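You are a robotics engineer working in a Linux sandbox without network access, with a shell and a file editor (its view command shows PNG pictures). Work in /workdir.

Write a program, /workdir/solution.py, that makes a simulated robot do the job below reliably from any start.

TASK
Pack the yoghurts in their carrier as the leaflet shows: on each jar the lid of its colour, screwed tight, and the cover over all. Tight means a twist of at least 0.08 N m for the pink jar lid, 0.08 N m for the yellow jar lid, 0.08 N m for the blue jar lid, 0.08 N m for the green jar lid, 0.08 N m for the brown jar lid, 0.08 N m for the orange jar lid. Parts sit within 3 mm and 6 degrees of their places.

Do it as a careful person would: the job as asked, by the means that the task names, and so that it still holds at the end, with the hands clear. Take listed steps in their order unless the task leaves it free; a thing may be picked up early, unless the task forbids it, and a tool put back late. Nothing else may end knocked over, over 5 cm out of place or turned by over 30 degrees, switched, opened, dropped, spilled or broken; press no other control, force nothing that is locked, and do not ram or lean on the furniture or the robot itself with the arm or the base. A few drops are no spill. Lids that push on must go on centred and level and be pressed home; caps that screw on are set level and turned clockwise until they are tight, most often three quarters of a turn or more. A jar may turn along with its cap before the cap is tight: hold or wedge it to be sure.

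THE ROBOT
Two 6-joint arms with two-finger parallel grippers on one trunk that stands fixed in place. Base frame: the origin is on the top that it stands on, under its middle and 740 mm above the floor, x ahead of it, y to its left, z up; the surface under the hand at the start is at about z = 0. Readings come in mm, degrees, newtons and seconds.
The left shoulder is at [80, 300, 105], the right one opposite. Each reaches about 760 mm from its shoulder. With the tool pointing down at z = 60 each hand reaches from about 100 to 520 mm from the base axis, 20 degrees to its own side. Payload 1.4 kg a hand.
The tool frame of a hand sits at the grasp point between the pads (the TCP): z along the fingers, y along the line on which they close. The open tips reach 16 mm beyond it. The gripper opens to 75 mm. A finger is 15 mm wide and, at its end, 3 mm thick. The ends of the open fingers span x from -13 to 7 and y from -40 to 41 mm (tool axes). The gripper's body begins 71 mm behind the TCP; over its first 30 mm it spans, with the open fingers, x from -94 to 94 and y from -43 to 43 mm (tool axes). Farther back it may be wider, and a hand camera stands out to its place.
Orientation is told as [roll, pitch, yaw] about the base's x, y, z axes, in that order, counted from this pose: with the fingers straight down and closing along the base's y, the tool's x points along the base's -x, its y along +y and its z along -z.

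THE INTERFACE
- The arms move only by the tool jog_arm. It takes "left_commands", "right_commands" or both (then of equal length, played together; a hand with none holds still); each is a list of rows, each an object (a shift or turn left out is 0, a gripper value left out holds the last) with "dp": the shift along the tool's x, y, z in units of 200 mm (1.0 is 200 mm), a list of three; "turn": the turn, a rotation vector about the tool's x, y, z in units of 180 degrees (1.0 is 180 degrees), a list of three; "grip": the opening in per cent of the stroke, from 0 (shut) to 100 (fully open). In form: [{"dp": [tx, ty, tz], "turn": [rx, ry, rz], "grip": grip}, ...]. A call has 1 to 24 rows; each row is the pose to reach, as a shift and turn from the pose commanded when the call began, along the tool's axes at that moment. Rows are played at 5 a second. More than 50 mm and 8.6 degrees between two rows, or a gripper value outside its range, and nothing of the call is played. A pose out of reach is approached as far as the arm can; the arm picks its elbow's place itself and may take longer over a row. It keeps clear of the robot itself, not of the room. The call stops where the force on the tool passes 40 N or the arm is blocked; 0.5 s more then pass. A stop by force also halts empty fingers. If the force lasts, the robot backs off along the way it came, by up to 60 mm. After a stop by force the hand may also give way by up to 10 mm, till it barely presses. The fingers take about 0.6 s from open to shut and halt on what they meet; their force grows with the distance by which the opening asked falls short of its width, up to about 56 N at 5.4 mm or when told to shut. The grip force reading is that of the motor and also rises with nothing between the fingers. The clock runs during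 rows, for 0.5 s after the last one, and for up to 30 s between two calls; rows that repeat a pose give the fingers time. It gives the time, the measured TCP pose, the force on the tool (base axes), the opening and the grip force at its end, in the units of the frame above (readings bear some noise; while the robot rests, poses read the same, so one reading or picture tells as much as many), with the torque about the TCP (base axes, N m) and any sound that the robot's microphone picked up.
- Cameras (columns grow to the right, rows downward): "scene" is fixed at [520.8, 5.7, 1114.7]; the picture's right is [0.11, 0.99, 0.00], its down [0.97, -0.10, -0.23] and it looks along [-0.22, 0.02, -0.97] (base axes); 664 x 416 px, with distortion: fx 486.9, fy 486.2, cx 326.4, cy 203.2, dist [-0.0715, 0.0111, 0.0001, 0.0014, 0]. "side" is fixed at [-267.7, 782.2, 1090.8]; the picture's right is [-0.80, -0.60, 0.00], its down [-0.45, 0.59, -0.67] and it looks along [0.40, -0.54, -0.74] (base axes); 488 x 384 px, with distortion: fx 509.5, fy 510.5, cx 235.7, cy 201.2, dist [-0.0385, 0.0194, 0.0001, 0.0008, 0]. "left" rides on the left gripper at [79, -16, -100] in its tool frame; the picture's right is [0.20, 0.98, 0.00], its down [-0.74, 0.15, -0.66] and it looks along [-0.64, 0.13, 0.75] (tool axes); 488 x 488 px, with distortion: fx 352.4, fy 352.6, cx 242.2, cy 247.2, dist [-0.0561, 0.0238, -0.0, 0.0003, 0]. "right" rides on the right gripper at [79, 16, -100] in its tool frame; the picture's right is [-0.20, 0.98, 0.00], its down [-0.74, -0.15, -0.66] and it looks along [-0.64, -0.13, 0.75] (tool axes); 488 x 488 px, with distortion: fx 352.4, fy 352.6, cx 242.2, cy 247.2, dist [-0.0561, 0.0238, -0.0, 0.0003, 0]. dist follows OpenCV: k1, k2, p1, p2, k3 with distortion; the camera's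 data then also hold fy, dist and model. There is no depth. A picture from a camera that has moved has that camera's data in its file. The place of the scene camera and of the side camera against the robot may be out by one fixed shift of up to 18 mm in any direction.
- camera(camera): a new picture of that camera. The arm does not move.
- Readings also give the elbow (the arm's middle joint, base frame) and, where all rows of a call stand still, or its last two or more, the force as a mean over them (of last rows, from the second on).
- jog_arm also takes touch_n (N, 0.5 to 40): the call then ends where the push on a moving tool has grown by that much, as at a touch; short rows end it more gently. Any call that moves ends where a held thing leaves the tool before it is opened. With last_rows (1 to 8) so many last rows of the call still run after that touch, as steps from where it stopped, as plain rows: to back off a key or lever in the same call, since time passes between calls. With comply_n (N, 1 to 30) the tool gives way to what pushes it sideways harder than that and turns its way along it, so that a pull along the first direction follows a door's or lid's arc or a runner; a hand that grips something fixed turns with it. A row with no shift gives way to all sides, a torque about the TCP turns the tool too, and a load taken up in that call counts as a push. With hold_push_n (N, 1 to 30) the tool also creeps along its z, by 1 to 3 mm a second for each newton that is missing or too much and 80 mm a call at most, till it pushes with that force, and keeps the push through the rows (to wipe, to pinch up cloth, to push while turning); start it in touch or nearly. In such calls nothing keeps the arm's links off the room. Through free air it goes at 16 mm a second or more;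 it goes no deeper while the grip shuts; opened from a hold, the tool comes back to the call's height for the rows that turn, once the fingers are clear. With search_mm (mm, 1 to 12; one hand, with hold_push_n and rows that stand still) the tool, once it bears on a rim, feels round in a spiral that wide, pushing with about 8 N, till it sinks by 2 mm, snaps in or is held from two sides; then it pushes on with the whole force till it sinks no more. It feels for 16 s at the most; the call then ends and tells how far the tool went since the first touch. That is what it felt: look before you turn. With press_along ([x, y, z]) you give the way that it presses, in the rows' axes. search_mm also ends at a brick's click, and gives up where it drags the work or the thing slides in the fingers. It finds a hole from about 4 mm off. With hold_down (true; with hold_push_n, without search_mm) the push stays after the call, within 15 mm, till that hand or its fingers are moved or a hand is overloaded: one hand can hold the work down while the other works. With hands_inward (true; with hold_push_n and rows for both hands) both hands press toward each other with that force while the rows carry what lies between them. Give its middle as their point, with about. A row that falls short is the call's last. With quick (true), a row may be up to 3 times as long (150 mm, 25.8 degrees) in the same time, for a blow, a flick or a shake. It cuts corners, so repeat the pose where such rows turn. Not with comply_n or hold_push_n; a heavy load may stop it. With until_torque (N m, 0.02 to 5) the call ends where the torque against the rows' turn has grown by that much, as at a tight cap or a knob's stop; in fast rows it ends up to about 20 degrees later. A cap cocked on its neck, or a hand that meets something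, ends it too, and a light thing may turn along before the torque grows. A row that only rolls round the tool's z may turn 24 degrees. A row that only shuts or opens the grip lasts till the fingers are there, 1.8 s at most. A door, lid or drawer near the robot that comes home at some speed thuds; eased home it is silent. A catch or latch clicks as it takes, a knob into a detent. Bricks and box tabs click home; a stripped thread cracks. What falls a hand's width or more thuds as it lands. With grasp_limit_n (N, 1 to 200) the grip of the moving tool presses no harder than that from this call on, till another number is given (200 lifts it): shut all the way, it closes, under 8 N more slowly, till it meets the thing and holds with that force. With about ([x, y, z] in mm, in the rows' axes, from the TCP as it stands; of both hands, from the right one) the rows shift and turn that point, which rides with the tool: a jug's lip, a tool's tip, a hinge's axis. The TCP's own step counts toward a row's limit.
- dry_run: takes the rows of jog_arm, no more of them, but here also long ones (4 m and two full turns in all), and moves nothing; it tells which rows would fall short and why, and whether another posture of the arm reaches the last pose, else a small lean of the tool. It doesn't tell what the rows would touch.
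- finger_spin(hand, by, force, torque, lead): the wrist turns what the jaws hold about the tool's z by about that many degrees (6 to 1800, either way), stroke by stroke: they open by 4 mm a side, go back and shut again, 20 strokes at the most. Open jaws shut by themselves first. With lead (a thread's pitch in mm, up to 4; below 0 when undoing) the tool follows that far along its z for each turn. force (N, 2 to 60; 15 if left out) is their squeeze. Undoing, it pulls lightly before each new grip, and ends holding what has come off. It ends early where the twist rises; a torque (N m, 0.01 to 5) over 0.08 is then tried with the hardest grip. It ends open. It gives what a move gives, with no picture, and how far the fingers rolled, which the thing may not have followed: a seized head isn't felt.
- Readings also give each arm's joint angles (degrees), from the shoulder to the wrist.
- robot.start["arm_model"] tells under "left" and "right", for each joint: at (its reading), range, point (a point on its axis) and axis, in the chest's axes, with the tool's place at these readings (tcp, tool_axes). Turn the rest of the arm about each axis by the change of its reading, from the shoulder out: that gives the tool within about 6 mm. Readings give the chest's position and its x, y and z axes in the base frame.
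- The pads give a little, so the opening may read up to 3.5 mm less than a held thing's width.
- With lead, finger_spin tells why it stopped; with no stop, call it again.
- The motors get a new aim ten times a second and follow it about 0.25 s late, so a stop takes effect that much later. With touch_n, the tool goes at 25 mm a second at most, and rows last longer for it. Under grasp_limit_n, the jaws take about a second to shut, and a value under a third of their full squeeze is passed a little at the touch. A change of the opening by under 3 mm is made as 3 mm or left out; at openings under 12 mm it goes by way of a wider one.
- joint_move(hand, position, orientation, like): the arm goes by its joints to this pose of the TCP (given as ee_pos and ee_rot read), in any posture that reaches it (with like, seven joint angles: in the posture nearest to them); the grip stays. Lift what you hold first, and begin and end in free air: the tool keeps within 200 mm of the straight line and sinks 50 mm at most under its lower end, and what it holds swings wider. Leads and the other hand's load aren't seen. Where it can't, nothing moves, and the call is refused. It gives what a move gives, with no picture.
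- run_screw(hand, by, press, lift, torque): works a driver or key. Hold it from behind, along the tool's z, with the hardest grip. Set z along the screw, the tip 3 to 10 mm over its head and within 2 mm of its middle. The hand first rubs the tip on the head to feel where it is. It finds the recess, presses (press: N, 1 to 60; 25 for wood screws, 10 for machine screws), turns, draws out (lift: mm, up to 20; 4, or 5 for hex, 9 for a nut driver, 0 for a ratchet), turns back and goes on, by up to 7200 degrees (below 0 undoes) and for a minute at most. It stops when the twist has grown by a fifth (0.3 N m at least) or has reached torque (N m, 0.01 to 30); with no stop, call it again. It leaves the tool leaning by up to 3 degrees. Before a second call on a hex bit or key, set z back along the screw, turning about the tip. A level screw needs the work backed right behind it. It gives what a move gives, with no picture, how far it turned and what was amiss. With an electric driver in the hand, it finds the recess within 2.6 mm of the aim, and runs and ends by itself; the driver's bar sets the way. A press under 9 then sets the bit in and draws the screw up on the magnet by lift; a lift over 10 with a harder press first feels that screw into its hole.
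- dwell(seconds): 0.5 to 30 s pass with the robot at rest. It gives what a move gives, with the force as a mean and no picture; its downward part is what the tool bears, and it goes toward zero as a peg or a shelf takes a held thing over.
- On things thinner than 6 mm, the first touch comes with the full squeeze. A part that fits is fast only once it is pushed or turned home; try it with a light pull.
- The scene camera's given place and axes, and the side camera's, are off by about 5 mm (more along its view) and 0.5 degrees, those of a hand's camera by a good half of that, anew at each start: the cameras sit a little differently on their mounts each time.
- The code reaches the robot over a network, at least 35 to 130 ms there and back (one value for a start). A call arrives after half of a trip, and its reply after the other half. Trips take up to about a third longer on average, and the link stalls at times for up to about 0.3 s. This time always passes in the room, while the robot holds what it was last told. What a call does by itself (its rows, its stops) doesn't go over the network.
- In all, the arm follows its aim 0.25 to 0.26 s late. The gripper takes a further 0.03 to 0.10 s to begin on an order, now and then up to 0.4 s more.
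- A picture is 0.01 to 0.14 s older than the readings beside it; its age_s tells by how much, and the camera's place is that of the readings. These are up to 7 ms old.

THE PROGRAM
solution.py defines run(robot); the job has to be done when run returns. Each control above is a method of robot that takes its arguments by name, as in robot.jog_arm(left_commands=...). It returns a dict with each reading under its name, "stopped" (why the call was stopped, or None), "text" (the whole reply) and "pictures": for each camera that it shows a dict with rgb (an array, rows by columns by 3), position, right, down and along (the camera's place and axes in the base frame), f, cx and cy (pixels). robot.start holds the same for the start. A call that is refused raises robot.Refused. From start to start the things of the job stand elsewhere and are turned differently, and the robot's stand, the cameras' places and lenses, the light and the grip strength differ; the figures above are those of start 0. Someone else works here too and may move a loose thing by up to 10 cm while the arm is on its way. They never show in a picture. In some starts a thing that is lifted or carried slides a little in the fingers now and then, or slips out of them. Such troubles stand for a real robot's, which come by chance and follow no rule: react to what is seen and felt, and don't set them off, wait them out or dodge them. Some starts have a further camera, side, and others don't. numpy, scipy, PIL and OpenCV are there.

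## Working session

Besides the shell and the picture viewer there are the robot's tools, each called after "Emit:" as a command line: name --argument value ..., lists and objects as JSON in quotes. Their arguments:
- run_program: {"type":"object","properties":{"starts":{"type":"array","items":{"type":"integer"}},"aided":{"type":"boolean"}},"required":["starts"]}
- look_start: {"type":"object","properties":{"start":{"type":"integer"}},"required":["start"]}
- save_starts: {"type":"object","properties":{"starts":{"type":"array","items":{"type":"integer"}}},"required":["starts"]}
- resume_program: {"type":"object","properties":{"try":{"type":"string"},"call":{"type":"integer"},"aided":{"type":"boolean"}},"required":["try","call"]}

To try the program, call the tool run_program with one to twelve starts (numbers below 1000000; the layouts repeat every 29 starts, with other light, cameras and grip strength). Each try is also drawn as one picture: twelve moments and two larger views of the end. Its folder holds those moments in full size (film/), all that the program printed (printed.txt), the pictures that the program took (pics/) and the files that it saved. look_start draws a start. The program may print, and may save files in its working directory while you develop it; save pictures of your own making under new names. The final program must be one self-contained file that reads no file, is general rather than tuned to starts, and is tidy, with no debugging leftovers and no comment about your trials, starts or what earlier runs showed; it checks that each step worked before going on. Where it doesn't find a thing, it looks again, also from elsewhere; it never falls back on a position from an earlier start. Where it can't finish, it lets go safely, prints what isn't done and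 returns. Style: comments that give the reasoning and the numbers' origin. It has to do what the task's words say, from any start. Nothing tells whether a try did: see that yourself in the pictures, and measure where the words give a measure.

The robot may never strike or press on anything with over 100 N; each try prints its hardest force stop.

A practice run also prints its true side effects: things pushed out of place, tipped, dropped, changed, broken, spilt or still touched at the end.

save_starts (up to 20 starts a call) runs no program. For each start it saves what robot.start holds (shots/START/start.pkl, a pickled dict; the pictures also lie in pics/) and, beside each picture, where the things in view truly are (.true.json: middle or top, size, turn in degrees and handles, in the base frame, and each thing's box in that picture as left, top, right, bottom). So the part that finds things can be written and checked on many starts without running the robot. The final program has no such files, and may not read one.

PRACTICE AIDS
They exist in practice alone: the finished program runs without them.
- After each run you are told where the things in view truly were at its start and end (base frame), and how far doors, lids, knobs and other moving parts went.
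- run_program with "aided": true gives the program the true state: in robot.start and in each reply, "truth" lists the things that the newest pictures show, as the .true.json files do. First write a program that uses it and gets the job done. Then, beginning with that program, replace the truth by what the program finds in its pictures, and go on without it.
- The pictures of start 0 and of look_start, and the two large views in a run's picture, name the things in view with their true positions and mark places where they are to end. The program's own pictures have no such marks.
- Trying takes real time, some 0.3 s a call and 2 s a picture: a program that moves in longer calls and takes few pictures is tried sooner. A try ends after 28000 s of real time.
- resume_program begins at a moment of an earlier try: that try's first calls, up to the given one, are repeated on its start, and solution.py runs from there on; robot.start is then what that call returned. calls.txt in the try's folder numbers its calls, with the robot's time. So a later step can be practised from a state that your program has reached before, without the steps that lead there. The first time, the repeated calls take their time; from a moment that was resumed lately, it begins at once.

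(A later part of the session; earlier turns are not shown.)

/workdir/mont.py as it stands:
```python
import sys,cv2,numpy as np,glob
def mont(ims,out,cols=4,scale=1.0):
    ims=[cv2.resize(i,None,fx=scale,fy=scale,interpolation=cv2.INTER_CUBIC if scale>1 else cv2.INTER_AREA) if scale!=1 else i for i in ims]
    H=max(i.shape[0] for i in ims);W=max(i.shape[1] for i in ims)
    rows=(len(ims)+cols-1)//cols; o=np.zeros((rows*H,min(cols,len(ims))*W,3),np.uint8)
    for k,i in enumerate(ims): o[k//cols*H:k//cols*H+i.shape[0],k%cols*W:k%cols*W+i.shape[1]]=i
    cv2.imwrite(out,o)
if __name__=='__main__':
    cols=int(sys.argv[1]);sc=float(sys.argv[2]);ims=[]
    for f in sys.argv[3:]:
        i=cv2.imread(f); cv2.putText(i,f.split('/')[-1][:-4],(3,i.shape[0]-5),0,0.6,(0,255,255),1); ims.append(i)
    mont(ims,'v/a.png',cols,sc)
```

View /workdir/m244.png

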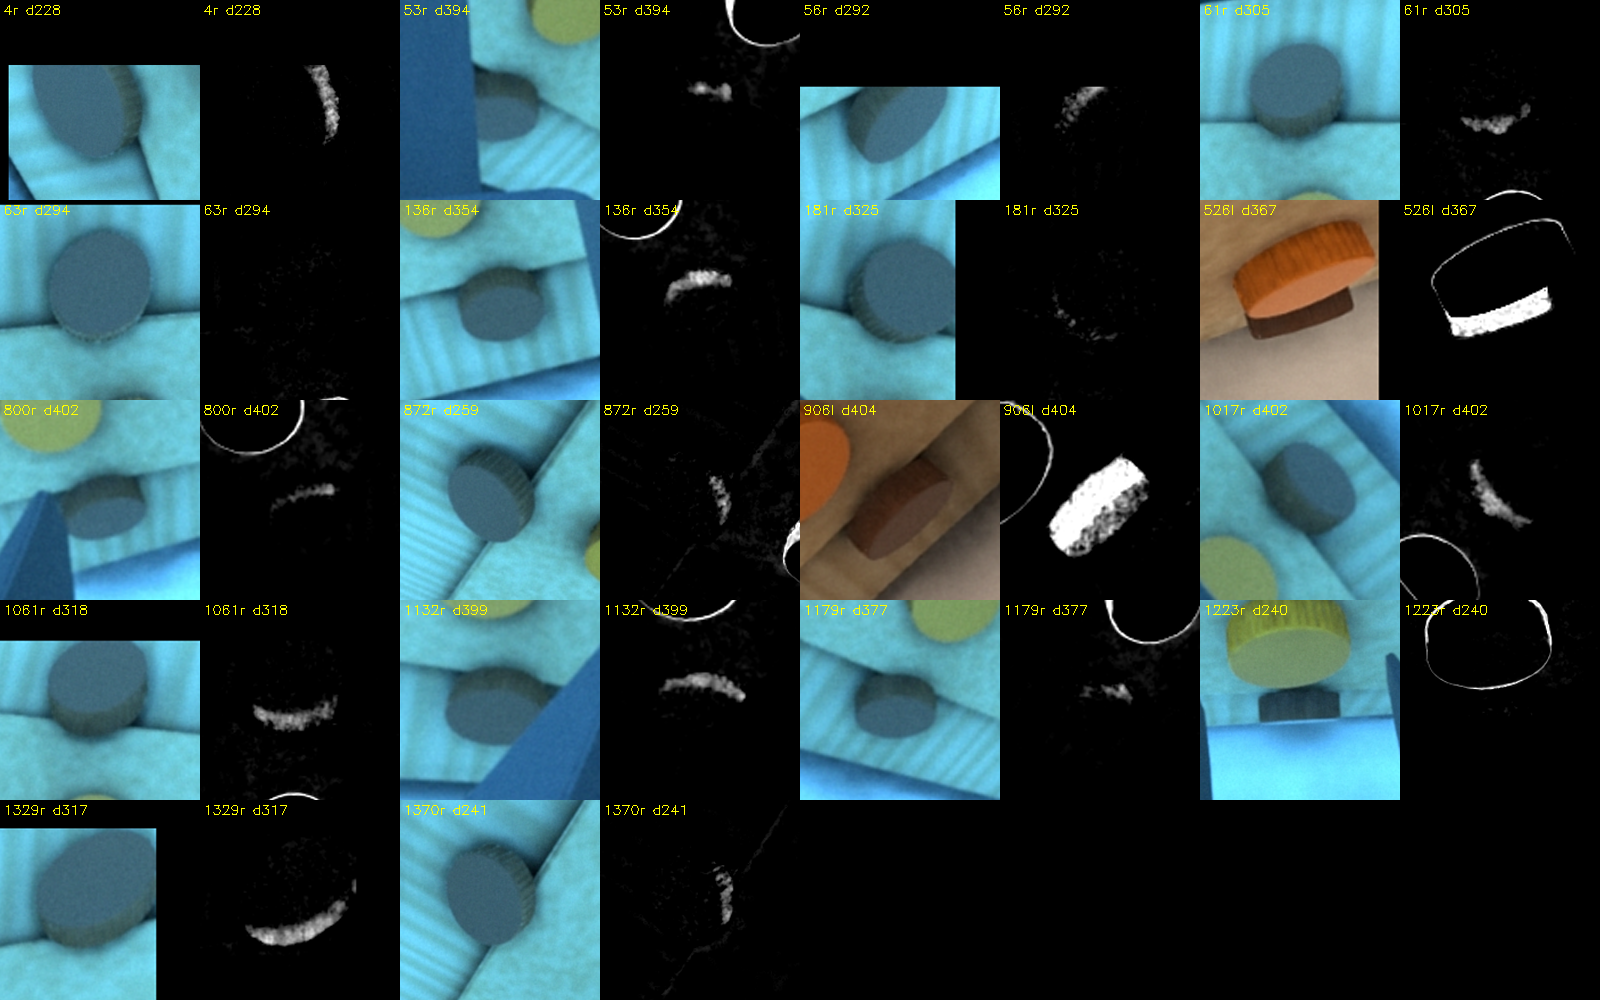

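```bash
cd /workdir; cat src/40_view.py; cat src/45_carrier.py
```

```text
# ---------------------------------------------------------------- pictures

def told_eye(side):
    """The told pose of a hand camera in the tool frame (x right, y down, z along its view)."""
    return twist((78.6, -16.2, -99., -34.33, -27.98, 74.72) if side > 0 else (78.6, 16.3, -99.4, -29.49, -36.2, 96.87))


def sample(image, pixels):
    flat = np.clip(pixels.reshape(-1, 2), -1, 4000).astype(np.float32)
    count = len(flat)
    flat = np.resize(flat, (count // 1000 + 1, 1000, 2))        # remap takes no very long rows
    values = cv2.remap(image, flat, None, cv2.INTER_LINEAR, borderMode=cv2.BORDER_REPLICATE)
    return values.reshape((-1,) + image.shape[2:])[:count].reshape(pixels.shape[:-1] + image.shape[2:])


# Measured tints. Each spreads along a line, from its glossy to its shaded look.
TINTS = {'pink': ((.45, .22), (.68, .3)), 'yellow': ((.06, -.6), (.2, -1.5)), 'blue': ((-.16, .42), (-.47, .7)),
         'green': ((-.4, -.5), (-.7, -.72)), 'brown': ((.26, -.06), (.44, -.38)), 'orange': ((.42, -.55), (.66, -1.15)),
         'sheen': ((.33, -.17), (.45, -.5)), 'grey to wood': ((-.15, .18), (.21, -.3)),
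         'berry yoghurts': ((-.01, .28), (.19, .08)), 'green and yellow yoghurt': ((-.05, -.23), (.06, -.3)),
         'chocolate yoghurt': ((.15, -.1), (.24, -.22))}


def off_line(tints, start, end):
    x, y, (dx, dy) = tints[..., 0] - start[0], tints[..., 1] - start[1], (end[0] - start[0], end[1] - start[1])
    along = np.clip((x * dx + y * dy) / (dx * dx + dy * dy), 0, 1)
    return np.hypot(x - along * dx, y - along * dy)


class View:
    """One picture of a hand camera."""

    recent = collections.OrderedDict()          # images made from pictures; keeping all would fill the memory

    def __init__(self, arm, picture, blockers=()):
        self.arm, self.opening = arm, arm.width
        if arm.held and arm.held.kind == 'lid':
            self.opening += 6                   # its flanks show just in front of the fingers and must not be masked
        self.blockers = list(blockers)          # prisms round the parts of the robot that hide things from it
        self.rgb = picture['rgb']
        self.focal = np.array([picture['f'], picture.get('fy', picture['f'])])
        self.centre = np.array([picture['cx'], picture['cy']])
        self.distortion = np.asarray(picture.get('dist', np.zeros(5)), float)
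        told = pose(np.c_[picture['right'], picture['down'], picture['along']], picture['position'])
        self.q_read = inverse(arm.told_base, told @ inv(told_eye(arm.side)))
        self.update()

    def update(self):
        """Works out what depends on the arm's calibration."""
        self.eye = twist(self.arm.mount) @ told_eye(self.arm.side)
        self.tool = self.arm.forward(self.q_read + self.arm.offsets)
        self.at = self.tool @ self.eye
        self.stamp, self.colours = object(), None

    def pixels(self, points):
        """Where points given in the camera's frame show in the picture."""
        xy = points[..., :2] / np.maximum(points[..., 2:], 1)
        x, y = xy[..., 0], xy[..., 1]
        k1, k2, p1, p2 = self.distortion[:4]
        r2 = np.minimum(x * x + y * y, 2)       # beyond the picture's corners the polynomial means nothing
        k = 1 + k1 * r2 + k2 * r2 * r2
        bent = np.stack([x * k + 2 * p1 * x * y + p2 * (r2 + 2 * x * x),
                         y * k + p1 * (r2 + 2 * y * y) + 2 * p2 * x * y], -1)
        return np.where(points[..., 2:] > 1, bent * self.focal + self.centre, -1000.)

    def project(self, points):
        return self.pixels((points - self.at[:3, 3]) @ self.at[:3, :3])

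    def rays(self, pixels):
        K = np.array([[self.focal[0], 0, self.centre[0]], [0, self.focal[1], self.centre[1]], [0, 0, 1]])
        xy = cv2.undistortPoints(np.reshape(pixels, (-1, 1, 2)).astype(float), K, self.distortion)[:, 0]
        return np.c_[xy, np.ones(len(xy))] @ self.at[:3, :3].T

    def on_level(self, pixels, z):
        """The points at height z that show at these pixels."""
        rays = self.rays(pixels)
        return self.at[:3, 3] + rays * ((z - self.at[2, 3]) / np.minimum(rays[:, 2], -1e-3))[:, None]

    def cached(self, key, make):
        key = self.stamp, key
        View.recent[key] = image = View.recent.pop(key) if key in View.recent else make()
        if len(View.recent) > 45:
            View.recent.popitem(last=False)
        return image

    def hand_mask(self):
        """1 where the picture shows the room, 0 on the fingers, their rail and the picture's rim."""
        mask = np.zeros(self.rgb.shape[:2], np.uint8)
        mask[2:-2, 2:-2] = 1
        parts = [np.array([(x, sign * (self.opening / 2 + y), z) for z, least, thickness in pair
                           for x in (least, FINGER_EDGE) for y in (0, thickness)])
                 for sign in (-1, 1) for pair in zip(FINGER[:-1], FINGER[1:])]
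        parts.append(np.array(combinations((-94, 9), (-62, 62), (-70, -100))).T)
        for corners in parts:
            seen = self.pixels(carry(inv(self.eye), corners))
            hull = cv2.convexHull(np.round(seen).astype(np.int32))
            cv2.fillConvexPoly(mask, hull, 0)
            cv2.polylines(mask, [hull], True, 0, 5 if self.arm.mount.any() else 24)
        return mask.astype(np.float32)

    @property
    def free(self):
        return self.cached('free', self.hand_mask)

    @property
    def smooth(self):
        return self.cached('smooth', lambda: cv2.GaussianBlur(self.rgb.astype(np.float32), (0, 0), .7))

    @property
    def lightness(self):
        """High on white things only, whatever the exposure: the log of the weakest colour."""
        return self.cached('lightness', lambda: np.log(self.smooth.min(2) + 20))

    @property
    def tint(self):
        """The logs of red and of blue over green: zero on white, and much the same in light and shade."""
        def make():
            logs = np.log(self.smooth + 4) - self.arm.white
            return (logs[..., ::2] - logs[..., 1:2]).astype(np.float32)
        return self.cached('tint', make)

    @property
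    def blueness(self):
        return self.cached('blueness', lambda: self.tint[..., 1] - self.tint[..., 0])

    def likeness(self, pixels):
        """1 where the picture looks as it does at these pixels, in colour and lightness."""
        logs = self.cached('logs', lambda: np.log(self.smooth + 10))
        look = np.round(20 * np.median(sample(logs, pixels), 0)) / 20
        return self.cached(tuple(look), lambda: np.exp(-5 * ((logs - look) ** 2).sum(2)))

    def sort_colours(self):
        away = {key: off_line(self.tint, *ends) for key, ends in TINTS.items()}
        # Orange under a sheen has the tint of brown, but brown is darker than most of a picture.
        bright = np.log((self.smooth[..., 0] + 4) / np.float32(np.percentile(self.smooth[::4, ::4, 0] + 4, 75)))
        away['brown'] += .6 * np.maximum(bright + .2, 0)
        away['orange'] = np.minimum(away['orange'], away.pop('sheen') + .6 * np.maximum(-bright, 0))
        first = second = np.full_like(bright, np.inf)
        for values in away.values():
            first, second = np.minimum(first, values), np.minimum(second, np.maximum(first, values))
        for key in POCKETS:
            other = np.where(away[key] > first, first, second)
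            yield key, (255 * np.clip(1.8 * other / (other + away[key] + .01) - .45, 0, 1)).astype(np.uint8)

    def colour(self, name):
        """1 where the picture has the colour of this lid and label, falling to 0 toward any other known tint."""
        self.colours = self.colours or dict(self.sort_colours())
        return self.cached(name, lambda: self.colours[name] / np.float32(255))


def sweet_poses(arm, target, distances):
    """Tool poses from which the camera sees the target in the part of its picture that the fingers leave free."""
    target = np.asarray(target, float)
    outward = target - arm.base
    bearing, slant, spin, distance = combinations(np.arange(-180, 180, 20), (0, 12, 24, 36, 48, 60),
                                                  np.arange(-180, 180, 30), distances)
    ray = rot(2, np.degrees(np.arctan2(outward[1], outward[0])) + bearing) @ rot(1, -slant)
    R = ray @ rot(2, spin) @ DOWN @ rot(1, 21)  # that part lies 21 degrees off the tool's z
    camera = target + distance[:, None] * ray[..., 2]
    return pose(R, camera - R @ told_eye(arm.side)[:3, 3])


# ---------------------------------------------------------------- fitting a shape's edges to pictures

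class Edges:
    """Points on edges of a shape, in its own frame, with each edge's direction and a way toward the side on which
    the image is high. A step of less than `least` in the image counts as no edge.

    With `sharp`, any change of colour in the picture counts as a step as long as the image is high beside it."""

    def __init__(self, points, along, inward, image, least, weight=1., sharp=False):
        self.points, self.along, self.inward = points, along, inward
        self.image, self.least, self.weight, self.sharp = image, least, weight, sharp


def hidden(view, points, prisms):
    """Which points lie behind one of the prisms. Each line of sight is probed where it passes the prism."""
    way, length = unit(view.at[:3, 3] - points), norm(view.at[:3, 3] - points)
    result = np.zeros(len(points), bool)
    for prism in [*prisms, *view.blockers]:
        offset, size = prism.at[:3, 3] - points, norm(prism.half)
        along = (offset * way).sum(1)
        near = np.flatnonzero((norm(offset - along[:, None] * way) < size) & (along > -size) & ~result)
        if len(near):
            steps = np.clip(along[near, None] + np.linspace(-size, size, 19), 4, length[near, None])
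            result[near] = (prism.distance(points[near, None] + way[near, None] * steps[..., None]) < 1.5).any(1)
    return result


def seek_edges(view, at, edges, reach, prisms):
    """Looks across each edge for the steepest step within reach (pixels).

    Gives the points that can be seen, the pixels of their steps, the normals there, and which have a step."""
    points = carry(at, edges.points)
    pixels = view.project(points)
    along = unit(view.project(points + edges.along @ at[:3, :3].T) - pixels)
    normals = along[:, ::-1] * [1, -1]
    inward = view.project(points + edges.inward @ at[:3, :3].T) - pixels
    normals *= np.where((inward * normals).sum(1) < 0, -1, 1)[:, None]
    pitch = max(.5, reach / 8)
    offsets = np.arange(-round(reach / pitch) - 3, round(reach / pitch) + 4) * pitch
    across = pixels[:, None] + offsets[:, None] * normals[:, None]
    free = sample(view.free, across) > .99
    seen = free[:, abs(offsets) < 2.1].all(1) & ~hidden(view, points, prisms)
    profile = sample(edges.image, across)
    steps = profile[:, 4:] - profile[:, :-4]
    if edges.sharp:
        rgb = sample(view.smooth, across)
        inner = sample(edges.image, across[:, 4:] + normals[:, None])
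        steps = inner * norm(rgb[:, 4:] - rgb[:, :-4]) / (rgb.mean((1, 2)) + 20)[:, None]
    steps *= free[:, 4:] & free[:, :-4]
    offsets = offsets[2:-2]
    k = 1 + (steps * (1 - .4 * (offsets / reach) ** 2))[:, 1:-1].argmax(1)          # prefer the nearer of two steps
    before, peak, after = (steps[np.arange(len(k)), k + d] for d in (-1, 0, 1))
    offset = offsets[k] + pitch * np.clip(.5 * (before - after) / np.minimum(before - 2 * peak + after, -1e-6), -1, 1)
    return edges.points[seen], (pixels + offset[:, None] * normals)[seen], normals[seen], (peak > edges.least)[seen]


NUDGES = np.array([twist(x) for x in np.r_[np.zeros((1, 6)), .1 * np.eye(6)]])


def snap(at, views, outline, reaches, prior=None, prisms=()):
    """Moves a pose until the shape's edges lie on steps in the views, searching ever less far (reaches, in mm).

    outline(at, view) lists the shape's Edges; prior(poses) gives further residuals, in standard deviations. The
    last view is trusted; calibration leaves each of the others about 2 mm off against it.
    Returns the pose, and for each view how many edge points lie on a step and how many can be seen."""
    shifts = np.zeros((len(views), 3))
    stiffness = np.r_[[.004] * 6, [1 / 2 ** 2] * (shifts.size - 3), [1e6] * 3]
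    for reach in reaches:
        found = []
        for k, view in enumerate(views):
            own = at @ shift(*shifts[k])
            far = max(reach * view.focal[0] / max(norm(at[:3, 3] - view.at[:3, 3]), 60), 2)         # in pixels
            found += [(k, far, edges.weight, *seek_edges(view, own, edges, far, prisms))
                      for edges in outline(own, view) if len(edges.points)]
        for _ in range(3):
            near = at @ NUDGES
            parts = [] if prior is None else [(len(views) - 1, prior(near))]
            for k, far, weight, points, steps, normals, good in found:
                pixels = views[k].project(carry(near, points[good] + shifts[k]))
                miss = ((pixels - steps[good]) * normals[good]).sum(-1)
                # Errors along an edge are alike, so a point is trusted to 1.5 pixels only; far ones are outliers.
                parts.append((k, miss * weight / 1.5 / np.sqrt(1 + (miss[0] / (.25 * far)) ** 2)))
            curvature, gradient = np.diag(stiffness), stiffness * np.r_[np.zeros(6), shifts.ravel()]
            for k, rows in parts:
                slopes = np.zeros((len(stiffness), rows.shape[1]))
                slopes[:6] = (rows[1:] - rows[0]) / .1
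                slopes[6 + 3 * k:9 + 3 * k] = slopes[:3]
                curvature += slopes @ slopes.T
                gradient += slopes @ rows[0]
            step = -np.linalg.solve(curvature, gradient)
            at, shifts = at @ twist(step[:6]), shifts + step[6:].reshape(-1, 3)
    support = np.zeros((len(views), 2))
    for k, far, weight, points, steps, normals, good in found:
        miss = ((views[k].project(carry(at, points + shifts[k])) - steps) * normals).sum(-1)
        support[k] += weight * np.array([(good & (abs(miss) < .6 * far)).sum(), len(points)])
    return at, support


def staying_near(at, mm, degrees):
    """A prior for poses close to this one."""
    def residuals(poses):
        off = inv(at) @ poses
        return np.c_[off[:, :3, 3] / mm, np.degrees(off[:, (2, 0, 1), (1, 2, 0)]) / degrees]
    return residuals


def rectangle(half_x, half_y, z, spacing, middle=(0, 0)):
    """Points along a level rectangle's sides, with the outward normals there."""
    points, normals = [], []
    for normal in np.array([(1, 0), (-1, 0), (0, 1), (0, -1)]):
        half = abs(normal[::-1]) @ (half_x, half_y)
        for t in np.linspace(5 - half, half - 5, max(int(2 * half / spacing), 2)):
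            points.append((*(middle + normal * (half_x, half_y) + t * abs(normal[::-1])), z))
            normals.append((*normal, 0.))
    return np.array(points), np.array(normals)


# ---------------------------------------------------------------- the carrier, and calibration on it
# Measured in pictures: a 224 x 152 top with six square pockets, on a base that is 6 mm wider all round.

POCKET_HALF, POCKET_FLOOR, LEDGE = 26.1, -12., 8.
CARRIER_TOP = np.array([112., 76., 18.])
# The leaflet's "from above" picture: pink, yellow, blue in the far row, green, brown, orange in the near one. The
# carrier is the same at both ends, so one that stands crosswise may be read from either side.
POCKETS = {'pink': (-76, 40), 'yellow': (0, 40), 'blue': (76, 40),
           'green': (-76, -40), 'brown': (0, -40), 'orange': (76, -40)}
POCKET_RIMS = [np.concatenate(part) for part in
               zip(*(rectangle(POCKET_HALF, POCKET_HALF, CARRIER_TOP[2], 8, middle) for middle in POCKETS.values()))]
TOP_RIM = rectangle(*CARRIER_TOP, 12)
CARRIER_Z = 2 * BOARD_HALF[2] + CARRIER_HALF[2]


def facing(at, view, points, normals):
    """The cosine between each normal and the way to the camera."""
    return (unit(carry(inv(at), view.at[None, :3, 3]) - points) * normals).sum(-1)


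def carrier_outline(at, view):
    points, normals = POCKET_RIMS
    edges = [Edges(points, np.cross(normals, UP), normals, view.lightness, .035)]
    points, normals = TOP_RIM
    edges.append(Edges(points, np.cross(normals, UP), -normals, view.lightness, .035))
    return edges


def carrier_guesses(view, count):
    """Poses at which the picture, flattened onto the level of the carrier's top, looks most like that top."""
    cell, half = 5., 28
    x, y = np.meshgrid(np.arange(40, 760, cell), np.arange(-520, 520, cell), indexing='ij')
    pixels = view.project(np.stack([x, y, np.full_like(x, CARRIER_Z + CARRIER_TOP[2])], -1))
    free = (sample(view.free, pixels) > .5).astype(np.float32)
    flat = sample(cv2.GaussianBlur(view.lightness, (0, 0), 2), pixels) * free
    grid = np.stack(np.meshgrid(*[np.arange(-half, half + 1) * cell] * 2, indexing='ij'), -1)
    guesses = []
    for yaw in np.arange(-160, 20, 6):
        u, v = np.moveaxis(abs(grid @ rot(2, yaw)[:2, :2]), -1, 0)
        inside = ((u < 112) & (v < 76)).astype(np.float32)
        white = inside * ~((abs(wrap(u, 76)) < 25) & (abs(v - 40) < 25))
        area, bright, total, on_white, squares = (
            cv2.filter2D(image, -1, kernel, borderType=cv2.BORDER_CONSTANT) for image, kernel in
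            ((free, inside), (free, white), (flat, inside), (flat, white), (flat * flat, inside)))
        area = np.maximum(area, 1)
        spread = np.maximum(squares - total ** 2 / area, 0) + .005 * area
        match = (on_white - total * bright / area) / np.sqrt(spread * np.maximum(bright - bright ** 2 / area, 1))
        match *= np.sqrt(area / inside.sum())
        peaks = np.argwhere((match == cv2.dilate(match, np.ones((9, 9)))) & (match > .25))
        guesses += [(match[i, j], x[i, j], y[i, j], yaw) for i, j in peaks]
    chosen = []
    for guess in sorted(guesses, reverse=True):
        if len(chosen) < count and all(np.hypot(guess[1] - c[1], guess[2] - c[2]) > 20 or
                                       abs(wrap(guess[3] - c[3], 180)) > 8 for c in chosen):
            chosen.append(guess)
    return [shift(x, y, CARRIER_Z) @ turn(2, yaw) for _, x, y, yaw in chosen]


def see_carrier(view, expected=None, search=True, prisms=lambda at: (), outline=carrier_outline):
    """The carrier's pose as this view shows it, or None."""
    def lying_flat(poses):
        return np.c_[np.degrees(poses[:, :2, 2]) / 3, (poses[:, 2, 3] - CARRIER_Z) / 8] * view.arm.mount.any()

    def fit(guess, reaches):
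        at, support = snap(guess, [view], outline, reaches, lying_flat, prisms(guess))
        on_steps, seen = support[0]
        plausible = tilt(at) < 12 and abs(at[2, 3] - CARRIER_Z) < 45 and on_steps > max(40, .6 * seen)
        return (3 * on_steps - 2 * seen, at) if plausible else (-np.inf, None)

    if expected is not None:
        at = fit(expected, (5, 3, 1.5, 1, 1))[1]
        if at is not None or not search:
            return at
    guesses = carrier_guesses(view, 8)
    if expected is not None:
        guesses += [expected @ shift(x, y) for x, y in zip(*combinations((-18, 0, 18), (-18, 0, 18)))]
        guesses = [at @ turn(2, 180 * np.round(heading(inv(at) @ expected) / 180)) for at in guesses]
    fits = [fit(guess, (16, 12, 8, 5, 3, 1.5, 1)) for guess in guesses]
    return max(fits, key=lambda f: f[0], default=(0, None))[1]


def white_of(sightings):
    """The log of the colour of the carrier's white top in these views."""
    strip = np.array([(x, 0, CARRIER_TOP[2]) for x in range(-100, 101, 10)])
    colours = np.concatenate([sample(view.rgb, pixels)[sample(view.free, pixels) > .9]
                              for view, at in sightings for pixels in [view.pixels(carry(at, strip))]]) + 4.
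    return np.median(np.log(colours / colours[:, 1:2]), 0)


def errors_of(arm, z):
    """An arm's joint offsets, camera mount and base for 15 numbers given in standard deviations.

    The spreads were measured: most of the error lies in the wrist, and whatever the offsets are, the tool's place
    reads about right in the posture in which the arm starts."""
    offsets = z[:6] * (.7, .6, .7, 3, 1.5, 2.2)
    mount = z[6:12] * (2.5, 2.5, 2.5, .3, .3, .3)
    moved = forward(arm.told_base, arm.first_q + offsets) - forward(arm.told_base, arm.first_q)
    return offsets, mount, arm.told_base - moved[:3, 3] + (-2.5, -1.5, 0) + 2 * z[12:]


def calibrate(arms, sightings):
    """Finds each arm's errors from views of the carrier, and gives the carrier's last pose.

    A sighting is a view with the carrier's pose in its camera's frame. All must put the carrier at one place, or at
    two if it was moved in between. A last view that stands alone is more likely a bad fit than such a move."""
    noise = np.array([.5, .5, .5, .15, .15, .15])
    seen = np.array([at for _, at in sightings])
    rough = np.array([view.at for view, _ in sightings]) @ seen
    halves = np.round((heading(rough) - heading(rough[-1])) / 180)      # the carrier looks the same both ways round
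    seen, rough = seen @ turn(2, 180 * halves), rough @ turn(2, 180 * halves)
    q_read = np.array([view.q_read for view, _ in sightings])
    owner = np.array([arms.index(view.arm) for view, _ in sightings])

    def solve(first_after):
        def places(z):
            return np.array([shift(*rough[k, :2, 3], CARRIER_Z) @ turn(2, heading(rough[k])) @
                             twist(part * [30, 30, .6, .4, .4, 5]) for k, part in ((0, z[30:36]), (-1, z[36:]))])

        def residuals(z):
            miss = inv(places(z))[(np.arange(len(seen)) >= first_after).astype(int)]
            for k, arm in enumerate(arms):
                offsets, mount, base = errors_of(arm, z[15 * k:15 * k + 15])
                own = owner == k
                miss[own] = (miss[own] @ forward(base, q_read[own] + offsets) @ twist(mount) @
                             told_eye(arm.side) @ seen[own])
            turns = Rotation.from_matrix(miss[:, :3, :3]).as_rotvec(degrees=True)
            return np.r_[(np.c_[miss[:, :3, 3], turns] / noise).ravel(), z]

        rough_fit = least_squares(residuals, np.zeros(42), loss='soft_l1', f_scale=3, max_nfev=15)
        fit = least_squares(residuals, rough_fit.x, loss='cauchy', f_scale=3, max_nfev=15)
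        return fit.cost + (15 if first_after else 0), fit.x, places(fit.x)[1]

    best = solve(0)
    if best[0] > 15 + 5 * len(seen):            # noise alone costs about 3 a view
        best = min([best] + [solve(k) for k in range(1, len(seen) - 1)], key=lambda fit: fit[0])
    for k, arm in enumerate(arms):
        arm.offsets, arm.mount, arm.base = errors_of(arm, best[1][15 * k:15 * k + 15])
        if k in owner:
            arm.white = white_of([sighting for sighting in sightings if sighting[0].arm is arm])
    return best[2]
```

```bash
cd /workdir; cat pl.py; cat x7.py; ls runs | tail -30; cat runs/026_start313/printed.txt; cat runs/026_start299/printed.txt
```

```text
"""offline loader for plain (unhooked) runs"""
from dl import *
import json
class Plain:
    def __init__(s,d):
        s.dir='/workdir/runs/'+d
        s.files=sorted((int(os.path.basename(f).split('_')[0]),f) for f in glob.glob(s.dir+'/pics/*.png') if not os.path.basename(f).startswith('000'))
        s.ks=[k for k,_ in s.files]; s.f=dict(s.files)
        s.p=p=Packer(FakeRobot(pickle.load(open('/workdir/shots/0/start.pkl','rb')))); p.by={t.name:t for t in p.room.things}
        c=s.dir+'/cal.pkl'
        if os.path.exists(c):
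            st,p.carrier.at,p.room.board,p.room.leaflets,p.room.right_edge=pickle.load(open(c,'rb'))
            for a,x in zip(p.arms,st): a.offsets,a.mount,a.base,a.white=x; a.landmark=p.carrier.at
        else:
            views=[s.view(k) for k in s.ks[2:15]]
            for v in views: p.note_carrier(v)
            p.recalibrate(views); more=[s.view(k) for k in s.ks[15:30]]
            for v in more: p.note_carrier(v,False)
            views+=more; p.recalibrate(views); p.room.board=see_board(views); p.room.leaflets,p.room.right_edge=see_leaflets(views,p.room.board),see_right_edge(views)
            pickle.dump(([(a.offsets,a.mount,a.base,a.white) for a in p.arms],p.carrier.at,p.room.board,p.room.leaflets,p.room.right_edge),open(c,'wb'))
        for a in p.arms: p.lens[a]=s.view([k for k in s.ks if a.name in os.path.basename(s.f[k])][0])
    def view(s,k,opening=75):
        f=s.f[k]; a=s.p.arms['right' in os.path.basename(f)]
        v=View(a,dict(json.load(open(f[:-3]+'json')),rgb=np.ascontiguousarray(cv2.imread(f)[...,::-1]))); v.k=k; v.opening=opening
        v.blockers=a.trunk(v.q_read+a.offsets); return v
    def showing(s,place,a=0,b=9999,far=450):
        for k in s.ks:
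            if a<=k<=b:
                v=s.view(k); uv=v.project(np.array([place],float))
                if sample(v.free,uv)[0]>.9 and norm(v.at[:3,3]-place)<far: yield v
def crop(v,place,half=60,size=240,im=None,text=''):
    uv=v.project(np.array([place],float))[0]; d=norm(v.at[:3,3]-place); h=half*v.focal[0]/d
    M=np.array([[size/2/h,0,size/2-uv[0]*size/2/h],[0,size/2/h,size/2-uv[1]*size/2/h]])
    out=cv2.warpAffine(bgr(v) if im is None else im,M,(size,size),flags=cv2.INTER_CUBIC)
    cv2.putText(out,f'{v.k}{v.arm.name[0]} d{d:.0f} {text}',(3,14),0,.45,(0,255,255),1); return out
def grey(x): return cv2.cvtColor((255*np.clip(x,0,1)).astype(np.uint8),cv2.COLOR_GRAY2BGR)
from pl import *
r=Plain('026_start299'); print([(a.offsets,a.white) for a in r.p.arms], r.p.room.right_edge)
P=(328-3,-368,15); vs=list(r.showing(P)); print([v.k for v in vs]); ims=[]
for v in vs[:4]+vs[4::max(1,len(vs)//14)][:14]: ims+=[crop(v,P,size=200),crop(v,P,size=200,im=grey(v.colour('brown')))]
mont(ims,'m244.png',8)
022_start47
022_start49
022_start50
022_start51
022_start52
022_start53
022_start55
022_start65
023_start51
024_start100
024_start101
024_start106
024_start109
024_start115
024_start89
024_start90
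024_start91
024_start92
024_start98
025_start25
026_start290
026_start291
026_start296
026_start297
026_start299
026_start305
026_start307
026_start313
026_start315
026_start317
the pink jar is not where it was
there is no way to take the yellow jar
the yellow lid is not where it was
the yellow jar is not seen in its pocket
there is no way to take the orange jar
the right arm was stopped: stopped in row 4 (right hand): the held thing left the tool; the commanded pose is now the measured one
the orange jar was not found
the orange jar was not found
the orange jar was not found
there is no way to take the orange jar
there is no way to take the orange jar
the orange jar is not seen in its pocket
the orange jar was not found
the brown lid is not where it was
the brown lid is not where it was
Not done: orange jar, orange lid, cover
the orange jar is not seen in its pocket
the yellow lid is not held squarely
the green lid is not where it was
the green lid is not where it was
the fingers did not shut on the green lid as they should
the green lid is not where it was
the green lid is not where it was
the brown lid was not found
the right arm has no free way
the brown lid was not found
the brown lid was not found
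the brown lid was not found
Not done: brown lid, cover
```

```bash
cd /workdir; cat src/50_pots.py; cat dl.py
```

```text
# ---------------------------------------------------------------- seeing lids and jars
# A lid is seen by its colour. The glass of a jar hardly shows, so a jar is seen by its label band. Both are a loop
# round their z axis, the lid's closed by two faces.

BAND_Z = 5.2                                    # the band's middle lies this far above the jar's


def matt(cosine):
    """1 where a lid's flat face shows its colour, 0 where it is seen at such a slant that it only gleams."""
    return np.clip((abs(cosine) - .25) / .15, 0, 1)


class Loop:
    def __init__(self, half, corner, half_height, closed):
        self.half_height = half_height
        flat, arc = 2 * (half - corner), np.pi / 2 * corner
        quarter, gone = combinations(range(4), (np.arange(14) + .5) / 14 * (flat + arc))
        self.normals = rot(2, 90 * quarter + np.degrees(np.maximum(gone - flat, 0) / corner))[..., 0]
        sides = rot(2, 90 * quarter)
        self.ring = flat / 2 * sides[..., 0] + (np.minimum(gone, flat) - flat / 2)[:, None] * sides[..., 1]
        self.ring += corner * self.normals
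        # The skin: points, and their normals made as long as the area that each stands for. The rows miss the text.
        area = (flat + arc) / 7 * half_height / 2
        skin = [(self.ring[k % 2::2] + z * half_height * UP, area * self.normals[k % 2::2])
                for k, z in enumerate((-.8, -.4, .4, .8))]
        for end in (UP, -UP) if closed else ():
            skin.append((half * sunflower(50) + half_height * end, np.tile(np.pi * half ** 2 / 50 * end, (50, 1))))
        self.points, self.areas = (np.concatenate(part) for part in zip(*skin))

    def overlap(self, poses, view, colour):
        """For each pose the area (mm2) that would show in the view, and how much of that has the colour."""
        way = unit(carry(inv(poses), view.at[None, :3, 3]) - self.points)
        pixels = view.project(carry(poses, self.points))
        shown = np.maximum((way * self.areas).sum(-1), 0) * sample(view.free, pixels)
        shown *= np.where(self.areas[:, 2] == 0, 1, matt(way[..., 2]))
        return shown.sum(-1), (shown * sample(view.colour(colour), pixels)).sum(-1)

    def rim(self, end, at, view, least):
        """The part of the upper (end 1) or lower rim where the side faces the camera."""
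        ring = self.ring + end * self.half_height * UP
        keep = facing(at, view, ring, self.normals) > least
        return ring[keep], np.cross(self.normals[keep], UP), np.tile(-end * UP, (keep.sum(), 1))

    def flanks(self, at, view):
        """The two lines at which the side turns away from the camera."""
        side = facing(at, view, self.ring, self.normals)
        k = np.flatnonzero((side > 0) != (np.roll(side, 1) > 0))
        k = np.repeat(k - (abs(side[k - 1]) < abs(side[k])), 4)
        heights = np.resize([-.75, -.45, .45, .75], len(k)) * self.half_height
        return self.ring[k] + np.outer(heights, UP), np.tile(UP, (len(k), 1)), -self.normals[k]


def sunflower(count):
    """Points spread evenly over the unit disc."""
    k = np.arange(count) + .5
    return rot(2, 137.5 * k)[..., 0] * np.sqrt(k / count)[:, None]


LID, BAND = Loop(23.7, 23.7, 7.7, True), Loop(25., 10., 10.4, False)      # as fitted to pictures
LOOPS = {'lid': LID, 'jar': BAND}
SIDES = {'lid': Loop(23.75, 23.75, 7.9, False), 'jar': BAND}                # for held things; a lid's face may gleam


def loop_outline(kind, colour, held=False):
    def band(at, view):
        return [Edges(*part, view.colour(colour), .06, sharp=True)
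                for part in (BAND.rim(1, at, view, .2), BAND.rim(-1, at, view, .2), BAND.flanks(at, view))]

    def lid(at, view):
        """The ribbed side mirrors what is round it, so it is the flat face that counts most. Close by, in the hand,
        the flanks tell the distance."""
        loop, cosine = (SIDES if held else LOOPS)['lid'], facing(at, view, np.zeros(3), UP)[0]
        end, image = np.copysign(1, cosine), view.colour(colour)
        ring = loop.ring + end * loop.half_height * UP
        far = facing(at, view, ring, loop.normals) <= .1
        face = image if matt(cosine) > .7 else view.free
        if held:
            face = view.likeness(view.project(carry(at, ring * (.4, .4, 1))))
        return [Edges(ring[far], np.cross(loop.normals[far], UP), -loop.normals[far], face, .06, sharp=True),
                Edges(*loop.rim(end, at, view, .1), image, .06, sharp=True),
                Edges(*loop.rim(-end, at, view, .1), image, .06, .5, sharp=True),
                Edges(*loop.flanks(at, view), image, .06, .7 if held else .5, sharp=not held)]

    return lid if kind == 'lid' else band


def colour_round(places, view, colour):
    """The area (mm2) of this colour that shows within 42 mm of each place, and the share of that disc in sight."""
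    way = unit(places - view.at[:3, 3])
    across = unit(np.cross(way, view.at[:3, 0]))
    disc = 42 * sunflower(160)[:, :2] @ np.stack([across, np.cross(way, across)], 1)
    pixels = view.project(places[:, None] + disc)
    free = sample(view.free, pixels)
    return np.pi * 42 ** 2 * (free * sample(view.colour(colour), pixels)).mean(1), free.mean(1)


def patches(view, colour):
    """The rays through the middles of the patches of a colour that are large enough for a lid or a band."""
    mask = cv2.morphologyEx((view.colour(colour) * view.free > .5).astype(np.uint8), cv2.MORPH_OPEN, np.ones((3, 3)))
    _, _, stats, middles = cv2.connectedComponentsWithStats(mask)
    if len(middles) < 2:
        return np.zeros((0, 3))
    distance = norm(view.on_level(middles[1:], 30) - view.at[:3, 3])
    large = (stats[1:, cv2.CC_STAT_AREA] * (distance / view.focal[0]) ** 2 > 130) & (distance < 650)
    return unit(view.rays(middles[1:]))[large]


def sharpness(view, places):
    return np.minimum(1, 300 / norm(places - view.at[:3, 3])) ** 2


def colour_places(views, colour, room, known):
    """Yields places on the table where the views show this colour, the most agreed on first.

    Each patch is put at the height at which most other views have a patch too. That weeds out the leaflets'
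    pictures. Patches in line with a yielded place, or with one of the known things (which may grow), are spent."""
    found = [(k, ray) for k, view in enumerate(views) for ray in patches(view, colour) if ray[2] < -.2]
    if not found:
        return
    owner, rays = (np.array(part) for part in zip(*found))
    eyes, z = np.array([views[k].at[:3, 3] for k in owner]), np.arange(10., 200, 10)
    places = eyes[:, None] + rays[:, None] * ((z - eyes[:, 2:]) / rays[:, 2:])[..., None]
    votes = np.tile(-abs(z - 35) / 400, (len(rays), 1))
    for k, view in enumerate(views):
        off_ray = norm(np.cross(places[:, :, None] - view.at[:3, 3], rays[owner == k])).min(-1, initial=1e3)
        hit = np.exp(-.5 * (off_ray / 14) ** 2)
        votes += sharpness(view, places[:, 3:4]) * (hit - .3 * (1 - hit) * sample(view.free, view.project(places)))
    places, votes = places[np.arange(len(rays)), votes.argmax(1)], votes.max(1)
    votes[~room.on_table(places) | (places[:, 2] > 115)] = 0
    for _ in range(5):
        for thing in known():
            votes[norm(np.cross(thing.at[:3, 3] - eyes, rays)) < 38] = 0
        if votes.max() <= .1:
            return
        place = places[np.argmax(votes)]
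        yield place
        votes[norm(np.cross(place - eyes, rays)) < 28] = 0


def agreement(kind, colour, at, views):
    """How well a loop at this pose and the colour near it cover each other, from 0 to 1, and the area (mm2) that
    this rests on."""
    both = either = 0
    for view in views:
        shown, coloured = LOOPS[kind].overlap(at, view, colour)
        weight = sharpness(view, at[:3, 3])
        both += 2 * weight * coloured
        either += weight * (shown + colour_round(at[None, :3, 3], view, colour)[0][0])
    return both / max(either, 1), either / 2


def search_loop(kind, colour, place, views):
    """The loop's pose near a place, by breeding poses: those that cover most colour and least else live on."""
    random = np.random.default_rng(0)

    def jiggled(poses, mm, degrees):
        turns = Rotation.from_rotvec(random.normal(0, degrees, (len(poses), 3)), degrees=True).as_matrix()
        return poses @ pose(turns, random.normal(0, mm, (len(poses), 3)))

    poses = np.r_[jiggled(np.tile(pose(p=place), (150, 1, 1)), 7, 10) @ turn(2, random.uniform(0, 90, 150)),
                  jiggled(np.tile(pose(p=place), (450 if kind == 'jar' else 50, 1, 1)), 7, 90)]
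    for size in 1, .8, .6, .5, .4, .3, .2, .15:
        gain = 0
        for view in views:
            shown, coloured = LOOPS[kind].overlap(poses, view, colour)
            nearer = norm(place - view.at[:3, 3]) / norm(poses[:, :3, 3] - view.at[:3, 3])
            gain += sharpness(view, place) * nearer ** 2 * (coloured - .5 * shown)
        best = poses[np.argsort(-gain)[:int(6 + 24 * size)]]
        poses = np.r_[best, jiggled(np.resize(best, (180, 4, 4)), 5 * size, 14 * size)]
    return best[0]


def best_views(views, place, colour, count=6):
    """The views that show a place best, the very best last."""
    worth = []
    for view in views:
        area, share = colour_round(place[None], view, colour)
        worth.append(share[0] ** 2 * np.clip(area[0] / 600, .2, 1) * (300 / norm(place - view.at[:3, 3])) ** 2)
    return [views[k] for k in np.argsort(worth)[-count:] if worth[k] > .03]


YOGHURT_TINTS = {'pink': (.18, .06), 'yellow': (.05, -.27), 'blue': (.04, .15),
                 'green': (-.04, -.23), 'brown': (.2, -.18), 'orange': (.17, -.25)}


def mouth_up(colour, band, views):
    """How much more the pictures look as if the jar's mouth lay along the band's +z than along its -z.

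    On one side of the band there is yoghurt. On the other there is the neck, whose glass makes things greener."""
    body = np.array(combinations((-18, -6, 6, 18), (-18, -6, 6, 18), (-20, -26, -32, -36))).T
    neck = 12 * sunflower(20) + 28 * UP
    evidence = 0
    for view, end in itertools.product(views, (1, -1)):
        pixels = view.project(carry(band, np.r_[body, neck] * end))
        counts = sample(view.free, pixels) * (1 - sample(view.colour(colour), pixels))
        tints = sample(view.tint, pixels)
        unlike = np.minimum(norm(tints - YOGHURT_TINTS[colour]), .2)
        unlike[len(body):] = np.clip(tints[len(body):].sum(1) / 2, -.15, .05)
        evidence -= end * np.average(unlike, weights=counts + 1e-6) * sharpness(view, band[:3, 3])
    return evidence / len(views)


def fit_lid(colour, guess, views):
    """An outline alone leaves a lid's tilt open, so the fit starts from several and the best supported one wins."""
    place = pose(p=guess[:3, 3])
    starts = [place, guess] + [place @ turn(2, way) @ turn(0, 22) for way in range(0, 360, 60)]
    fits = [snap(at, views, loop_outline('lid', colour), (4, 3, 2, 1, 1)) for at in starts]
    at, support = max(fits, key=lambda fit: 2 * fit[1][:, 0].sum() - fit[1][:, 1].sum())
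    return (at if at[2, 2] > 0 else at @ turn(0, 180)), support


def fit_jar(colour, band, views):
    """The jar's pose from a guess at its band's, with the mouth taken to be the higher end."""
    band, support = snap(band, views, loop_outline('jar', colour), (4, 3, 2, 1, 1))
    at = band @ shift(z=-BAND_Z)
    return (at if at[2, 2] > 0 else upended(at)), support


def upended(at):
    """The other pose of a jar that has its band in the same place."""
    return at @ shift(z=2 * BAND_Z) @ turn(0, 180)


def loop_pose(thing, at):
    return at @ shift(z=BAND_Z) if thing.kind == 'jar' else at


def merit(thing, at, support, views):
    """From 0 to 1; true fits reach 0.4 to 0.9, and a lid's shape on a jar or a jar's on a lid mostly under 0.3."""
    cover, area = agreement(thing.kind, thing.colour, loop_pose(thing, at), views)
    on_steps, seen = support.sum(0)
    return cover * on_steps / (seen + 15) * area / (area + 150) * (-5 < at[2, 3] < 140)


def find_pot(thing, place, views):
    """The merit and the pose of a lid or jar near a place. Where glare misleads the search, its last pose helps."""
    chosen, fits = best_views(views, place, thing.colour), [(0, None)]
    guesses = [search_loop(thing.kind, thing.colour, place, chosen)] if chosen else []
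    for guess in guesses + ([] if thing.at is None else [loop_pose(thing, thing.at)]):
        chosen = best_views(views, guess[:3, 3], thing.colour)
        if agreement(thing.kind, thing.colour, guess, chosen)[0] >= .45:
            at, support = (fit_lid if thing.kind == 'lid' else fit_jar)(thing.colour, guess, chosen)
            fits.append((merit(thing, at, support, chosen), at))
    return max(fits, key=lambda fit: fit[0])


def outline_of(thing, held=False):
    """The outline of a lid, a jar or the cover, in the thing's own frame."""
    if thing.kind == 'cover':
        return cover_outline
    outline = loop_outline(thing.kind, thing.colour, held)
    return lambda at, view: moved_edges(outline, at, loop_pose(thing, pose()), view)


def moved_edges(outline, at, within, view):
    """The edges of a shape that sits within another one."""
    parts = outline(at @ within, view)
    for edges in parts:
        edges.points = carry(within, edges.points)
        edges.along, edges.inward = edges.along @ within[:3, :3].T, edges.inward @ within[:3, :3].T
    return parts


def refit(thing, at, views, prior=None, prisms=(), reaches=(8, 6, 5, 4, 3, 2, 1, 1), held=False):
    """Refines a pose that is nearly right. Also gives the share of the outline that the last view bears out."""
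    at, support = snap(at, views, outline_of(thing, held), reaches, prior, prisms)
    return at, support[-1, 0] / (support[-1, 1] + 6)
"""offline loader"""
import glob,pickle,sys,time,os
for _f in sorted(glob.glob('/workdir/src/*.py')): exec(compile(open(_f).read(),_f,'exec'))
from mont import mont
np.set_printoptions(precision=2,suppress=True,linewidth=220)
class FakeRobot:
    Refused=Exception
    def __init__(s,start): s.start=start
def load_rec(f):
    out=[]
    with open(f,'rb') as h:
        while True:
            try: e=pickle.load(h)
            except EOFError: return out
            out+=e if isinstance(e,list) else [e]
class Run:
    def __init__(s,d):
        s.dir=d if '/' in d else glob.glob('/workdir/runs/'+d)[0]; s.rec=load_rec(s.dir+'/rec.pkl')
    def at(s,k):
        """packer as it stood when call k was made (readings after it); .view if it was a picture"""
        p=Packer(FakeRobot(s.rec[0]['reply'])); p.truth={}
        for e in s.rec[:k+1]:
            if 'reply' in e:
                p.link.readings.update(e['reply'])
                for t in e['reply'].get('truth') or []: p.truth[t['name']]=t
        st=s.rec[k]['state']; p.by={t.name:t for t in p.room.things}
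        for a in p.arms:
            a.__dict__.update(st['arms'][a.name]); a.held=a.held and p.by[a.held]
        for n,v in st['things'].items(): t=p.by[n]; t.at,t.seat,t.doubted,t.doubts=v
        p.room.board,w,p.room.leaflets=st["room"]; p.room.right_edge=w[1,3]+14 if np.ndim(w) else w
        p.view=s.view(k,p); return p
    def view(s,k,p):
        for c,q in s.rec[k].get('pics',{}).items():
            for a in p.arms:
                if a.name==c:
                    w=[e['reply'][c+'_gripper_width'] for e in s.rec[:k+1] if c+'_gripper_width' in e.get('reply',{})][-1]
                    v=View(a,dict(q,rgb=cv2.imdecode(q['rgb'],1)),[x for o in p.arms for x in (o.trunk(o.q) if o is a else o.prisms(o.q))]); v.opening=w; v.k=k; return v
    def shots(s,tag=''): return [k for k,e in enumerate(s.rec) if e['control']=='camera' and tag in e.get('tag','')]
def bgr(v): return np.ascontiguousarray(v.rgb[...,::-1])
def dots(im,uv,c=(0,0,255),s=1,r=1):
    for p in np.reshape(uv,(-1,2)):
        if np.isfinite(p).all() and abs(p).max()<5000: cv2.circle(im,tuple(int(x) for x in np.round(((p+.5)*s-.5)*16)),int(16*r),c,-1,cv2.LINE_AA,4)
    return im
def big(im,s): return cv2.resize(im,None,fx=s,fy=s,interpolation=cv2.INTER_CUBIC)
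def draw(p,v,s=1,held=True):
    im=big(bgr(v),s)
    for t in p.room.things:
        at=t.at
        for a in p.arms:
            if a.held is t and held: at=a.tool@a.grip
        if at is None: continue
        for e in (carrier_outline if t.kind=='carrier' else outline_of(t))(at,v):
            if len(e.points): dots(im,v.project(carry(at,e.points)),(0,0,255) if t.kind!='carrier' else (255,0,0),s,.8)
    cv2.putText(im,str(v.k),(3,18),0,.6,(0,255,255),2); return im
```

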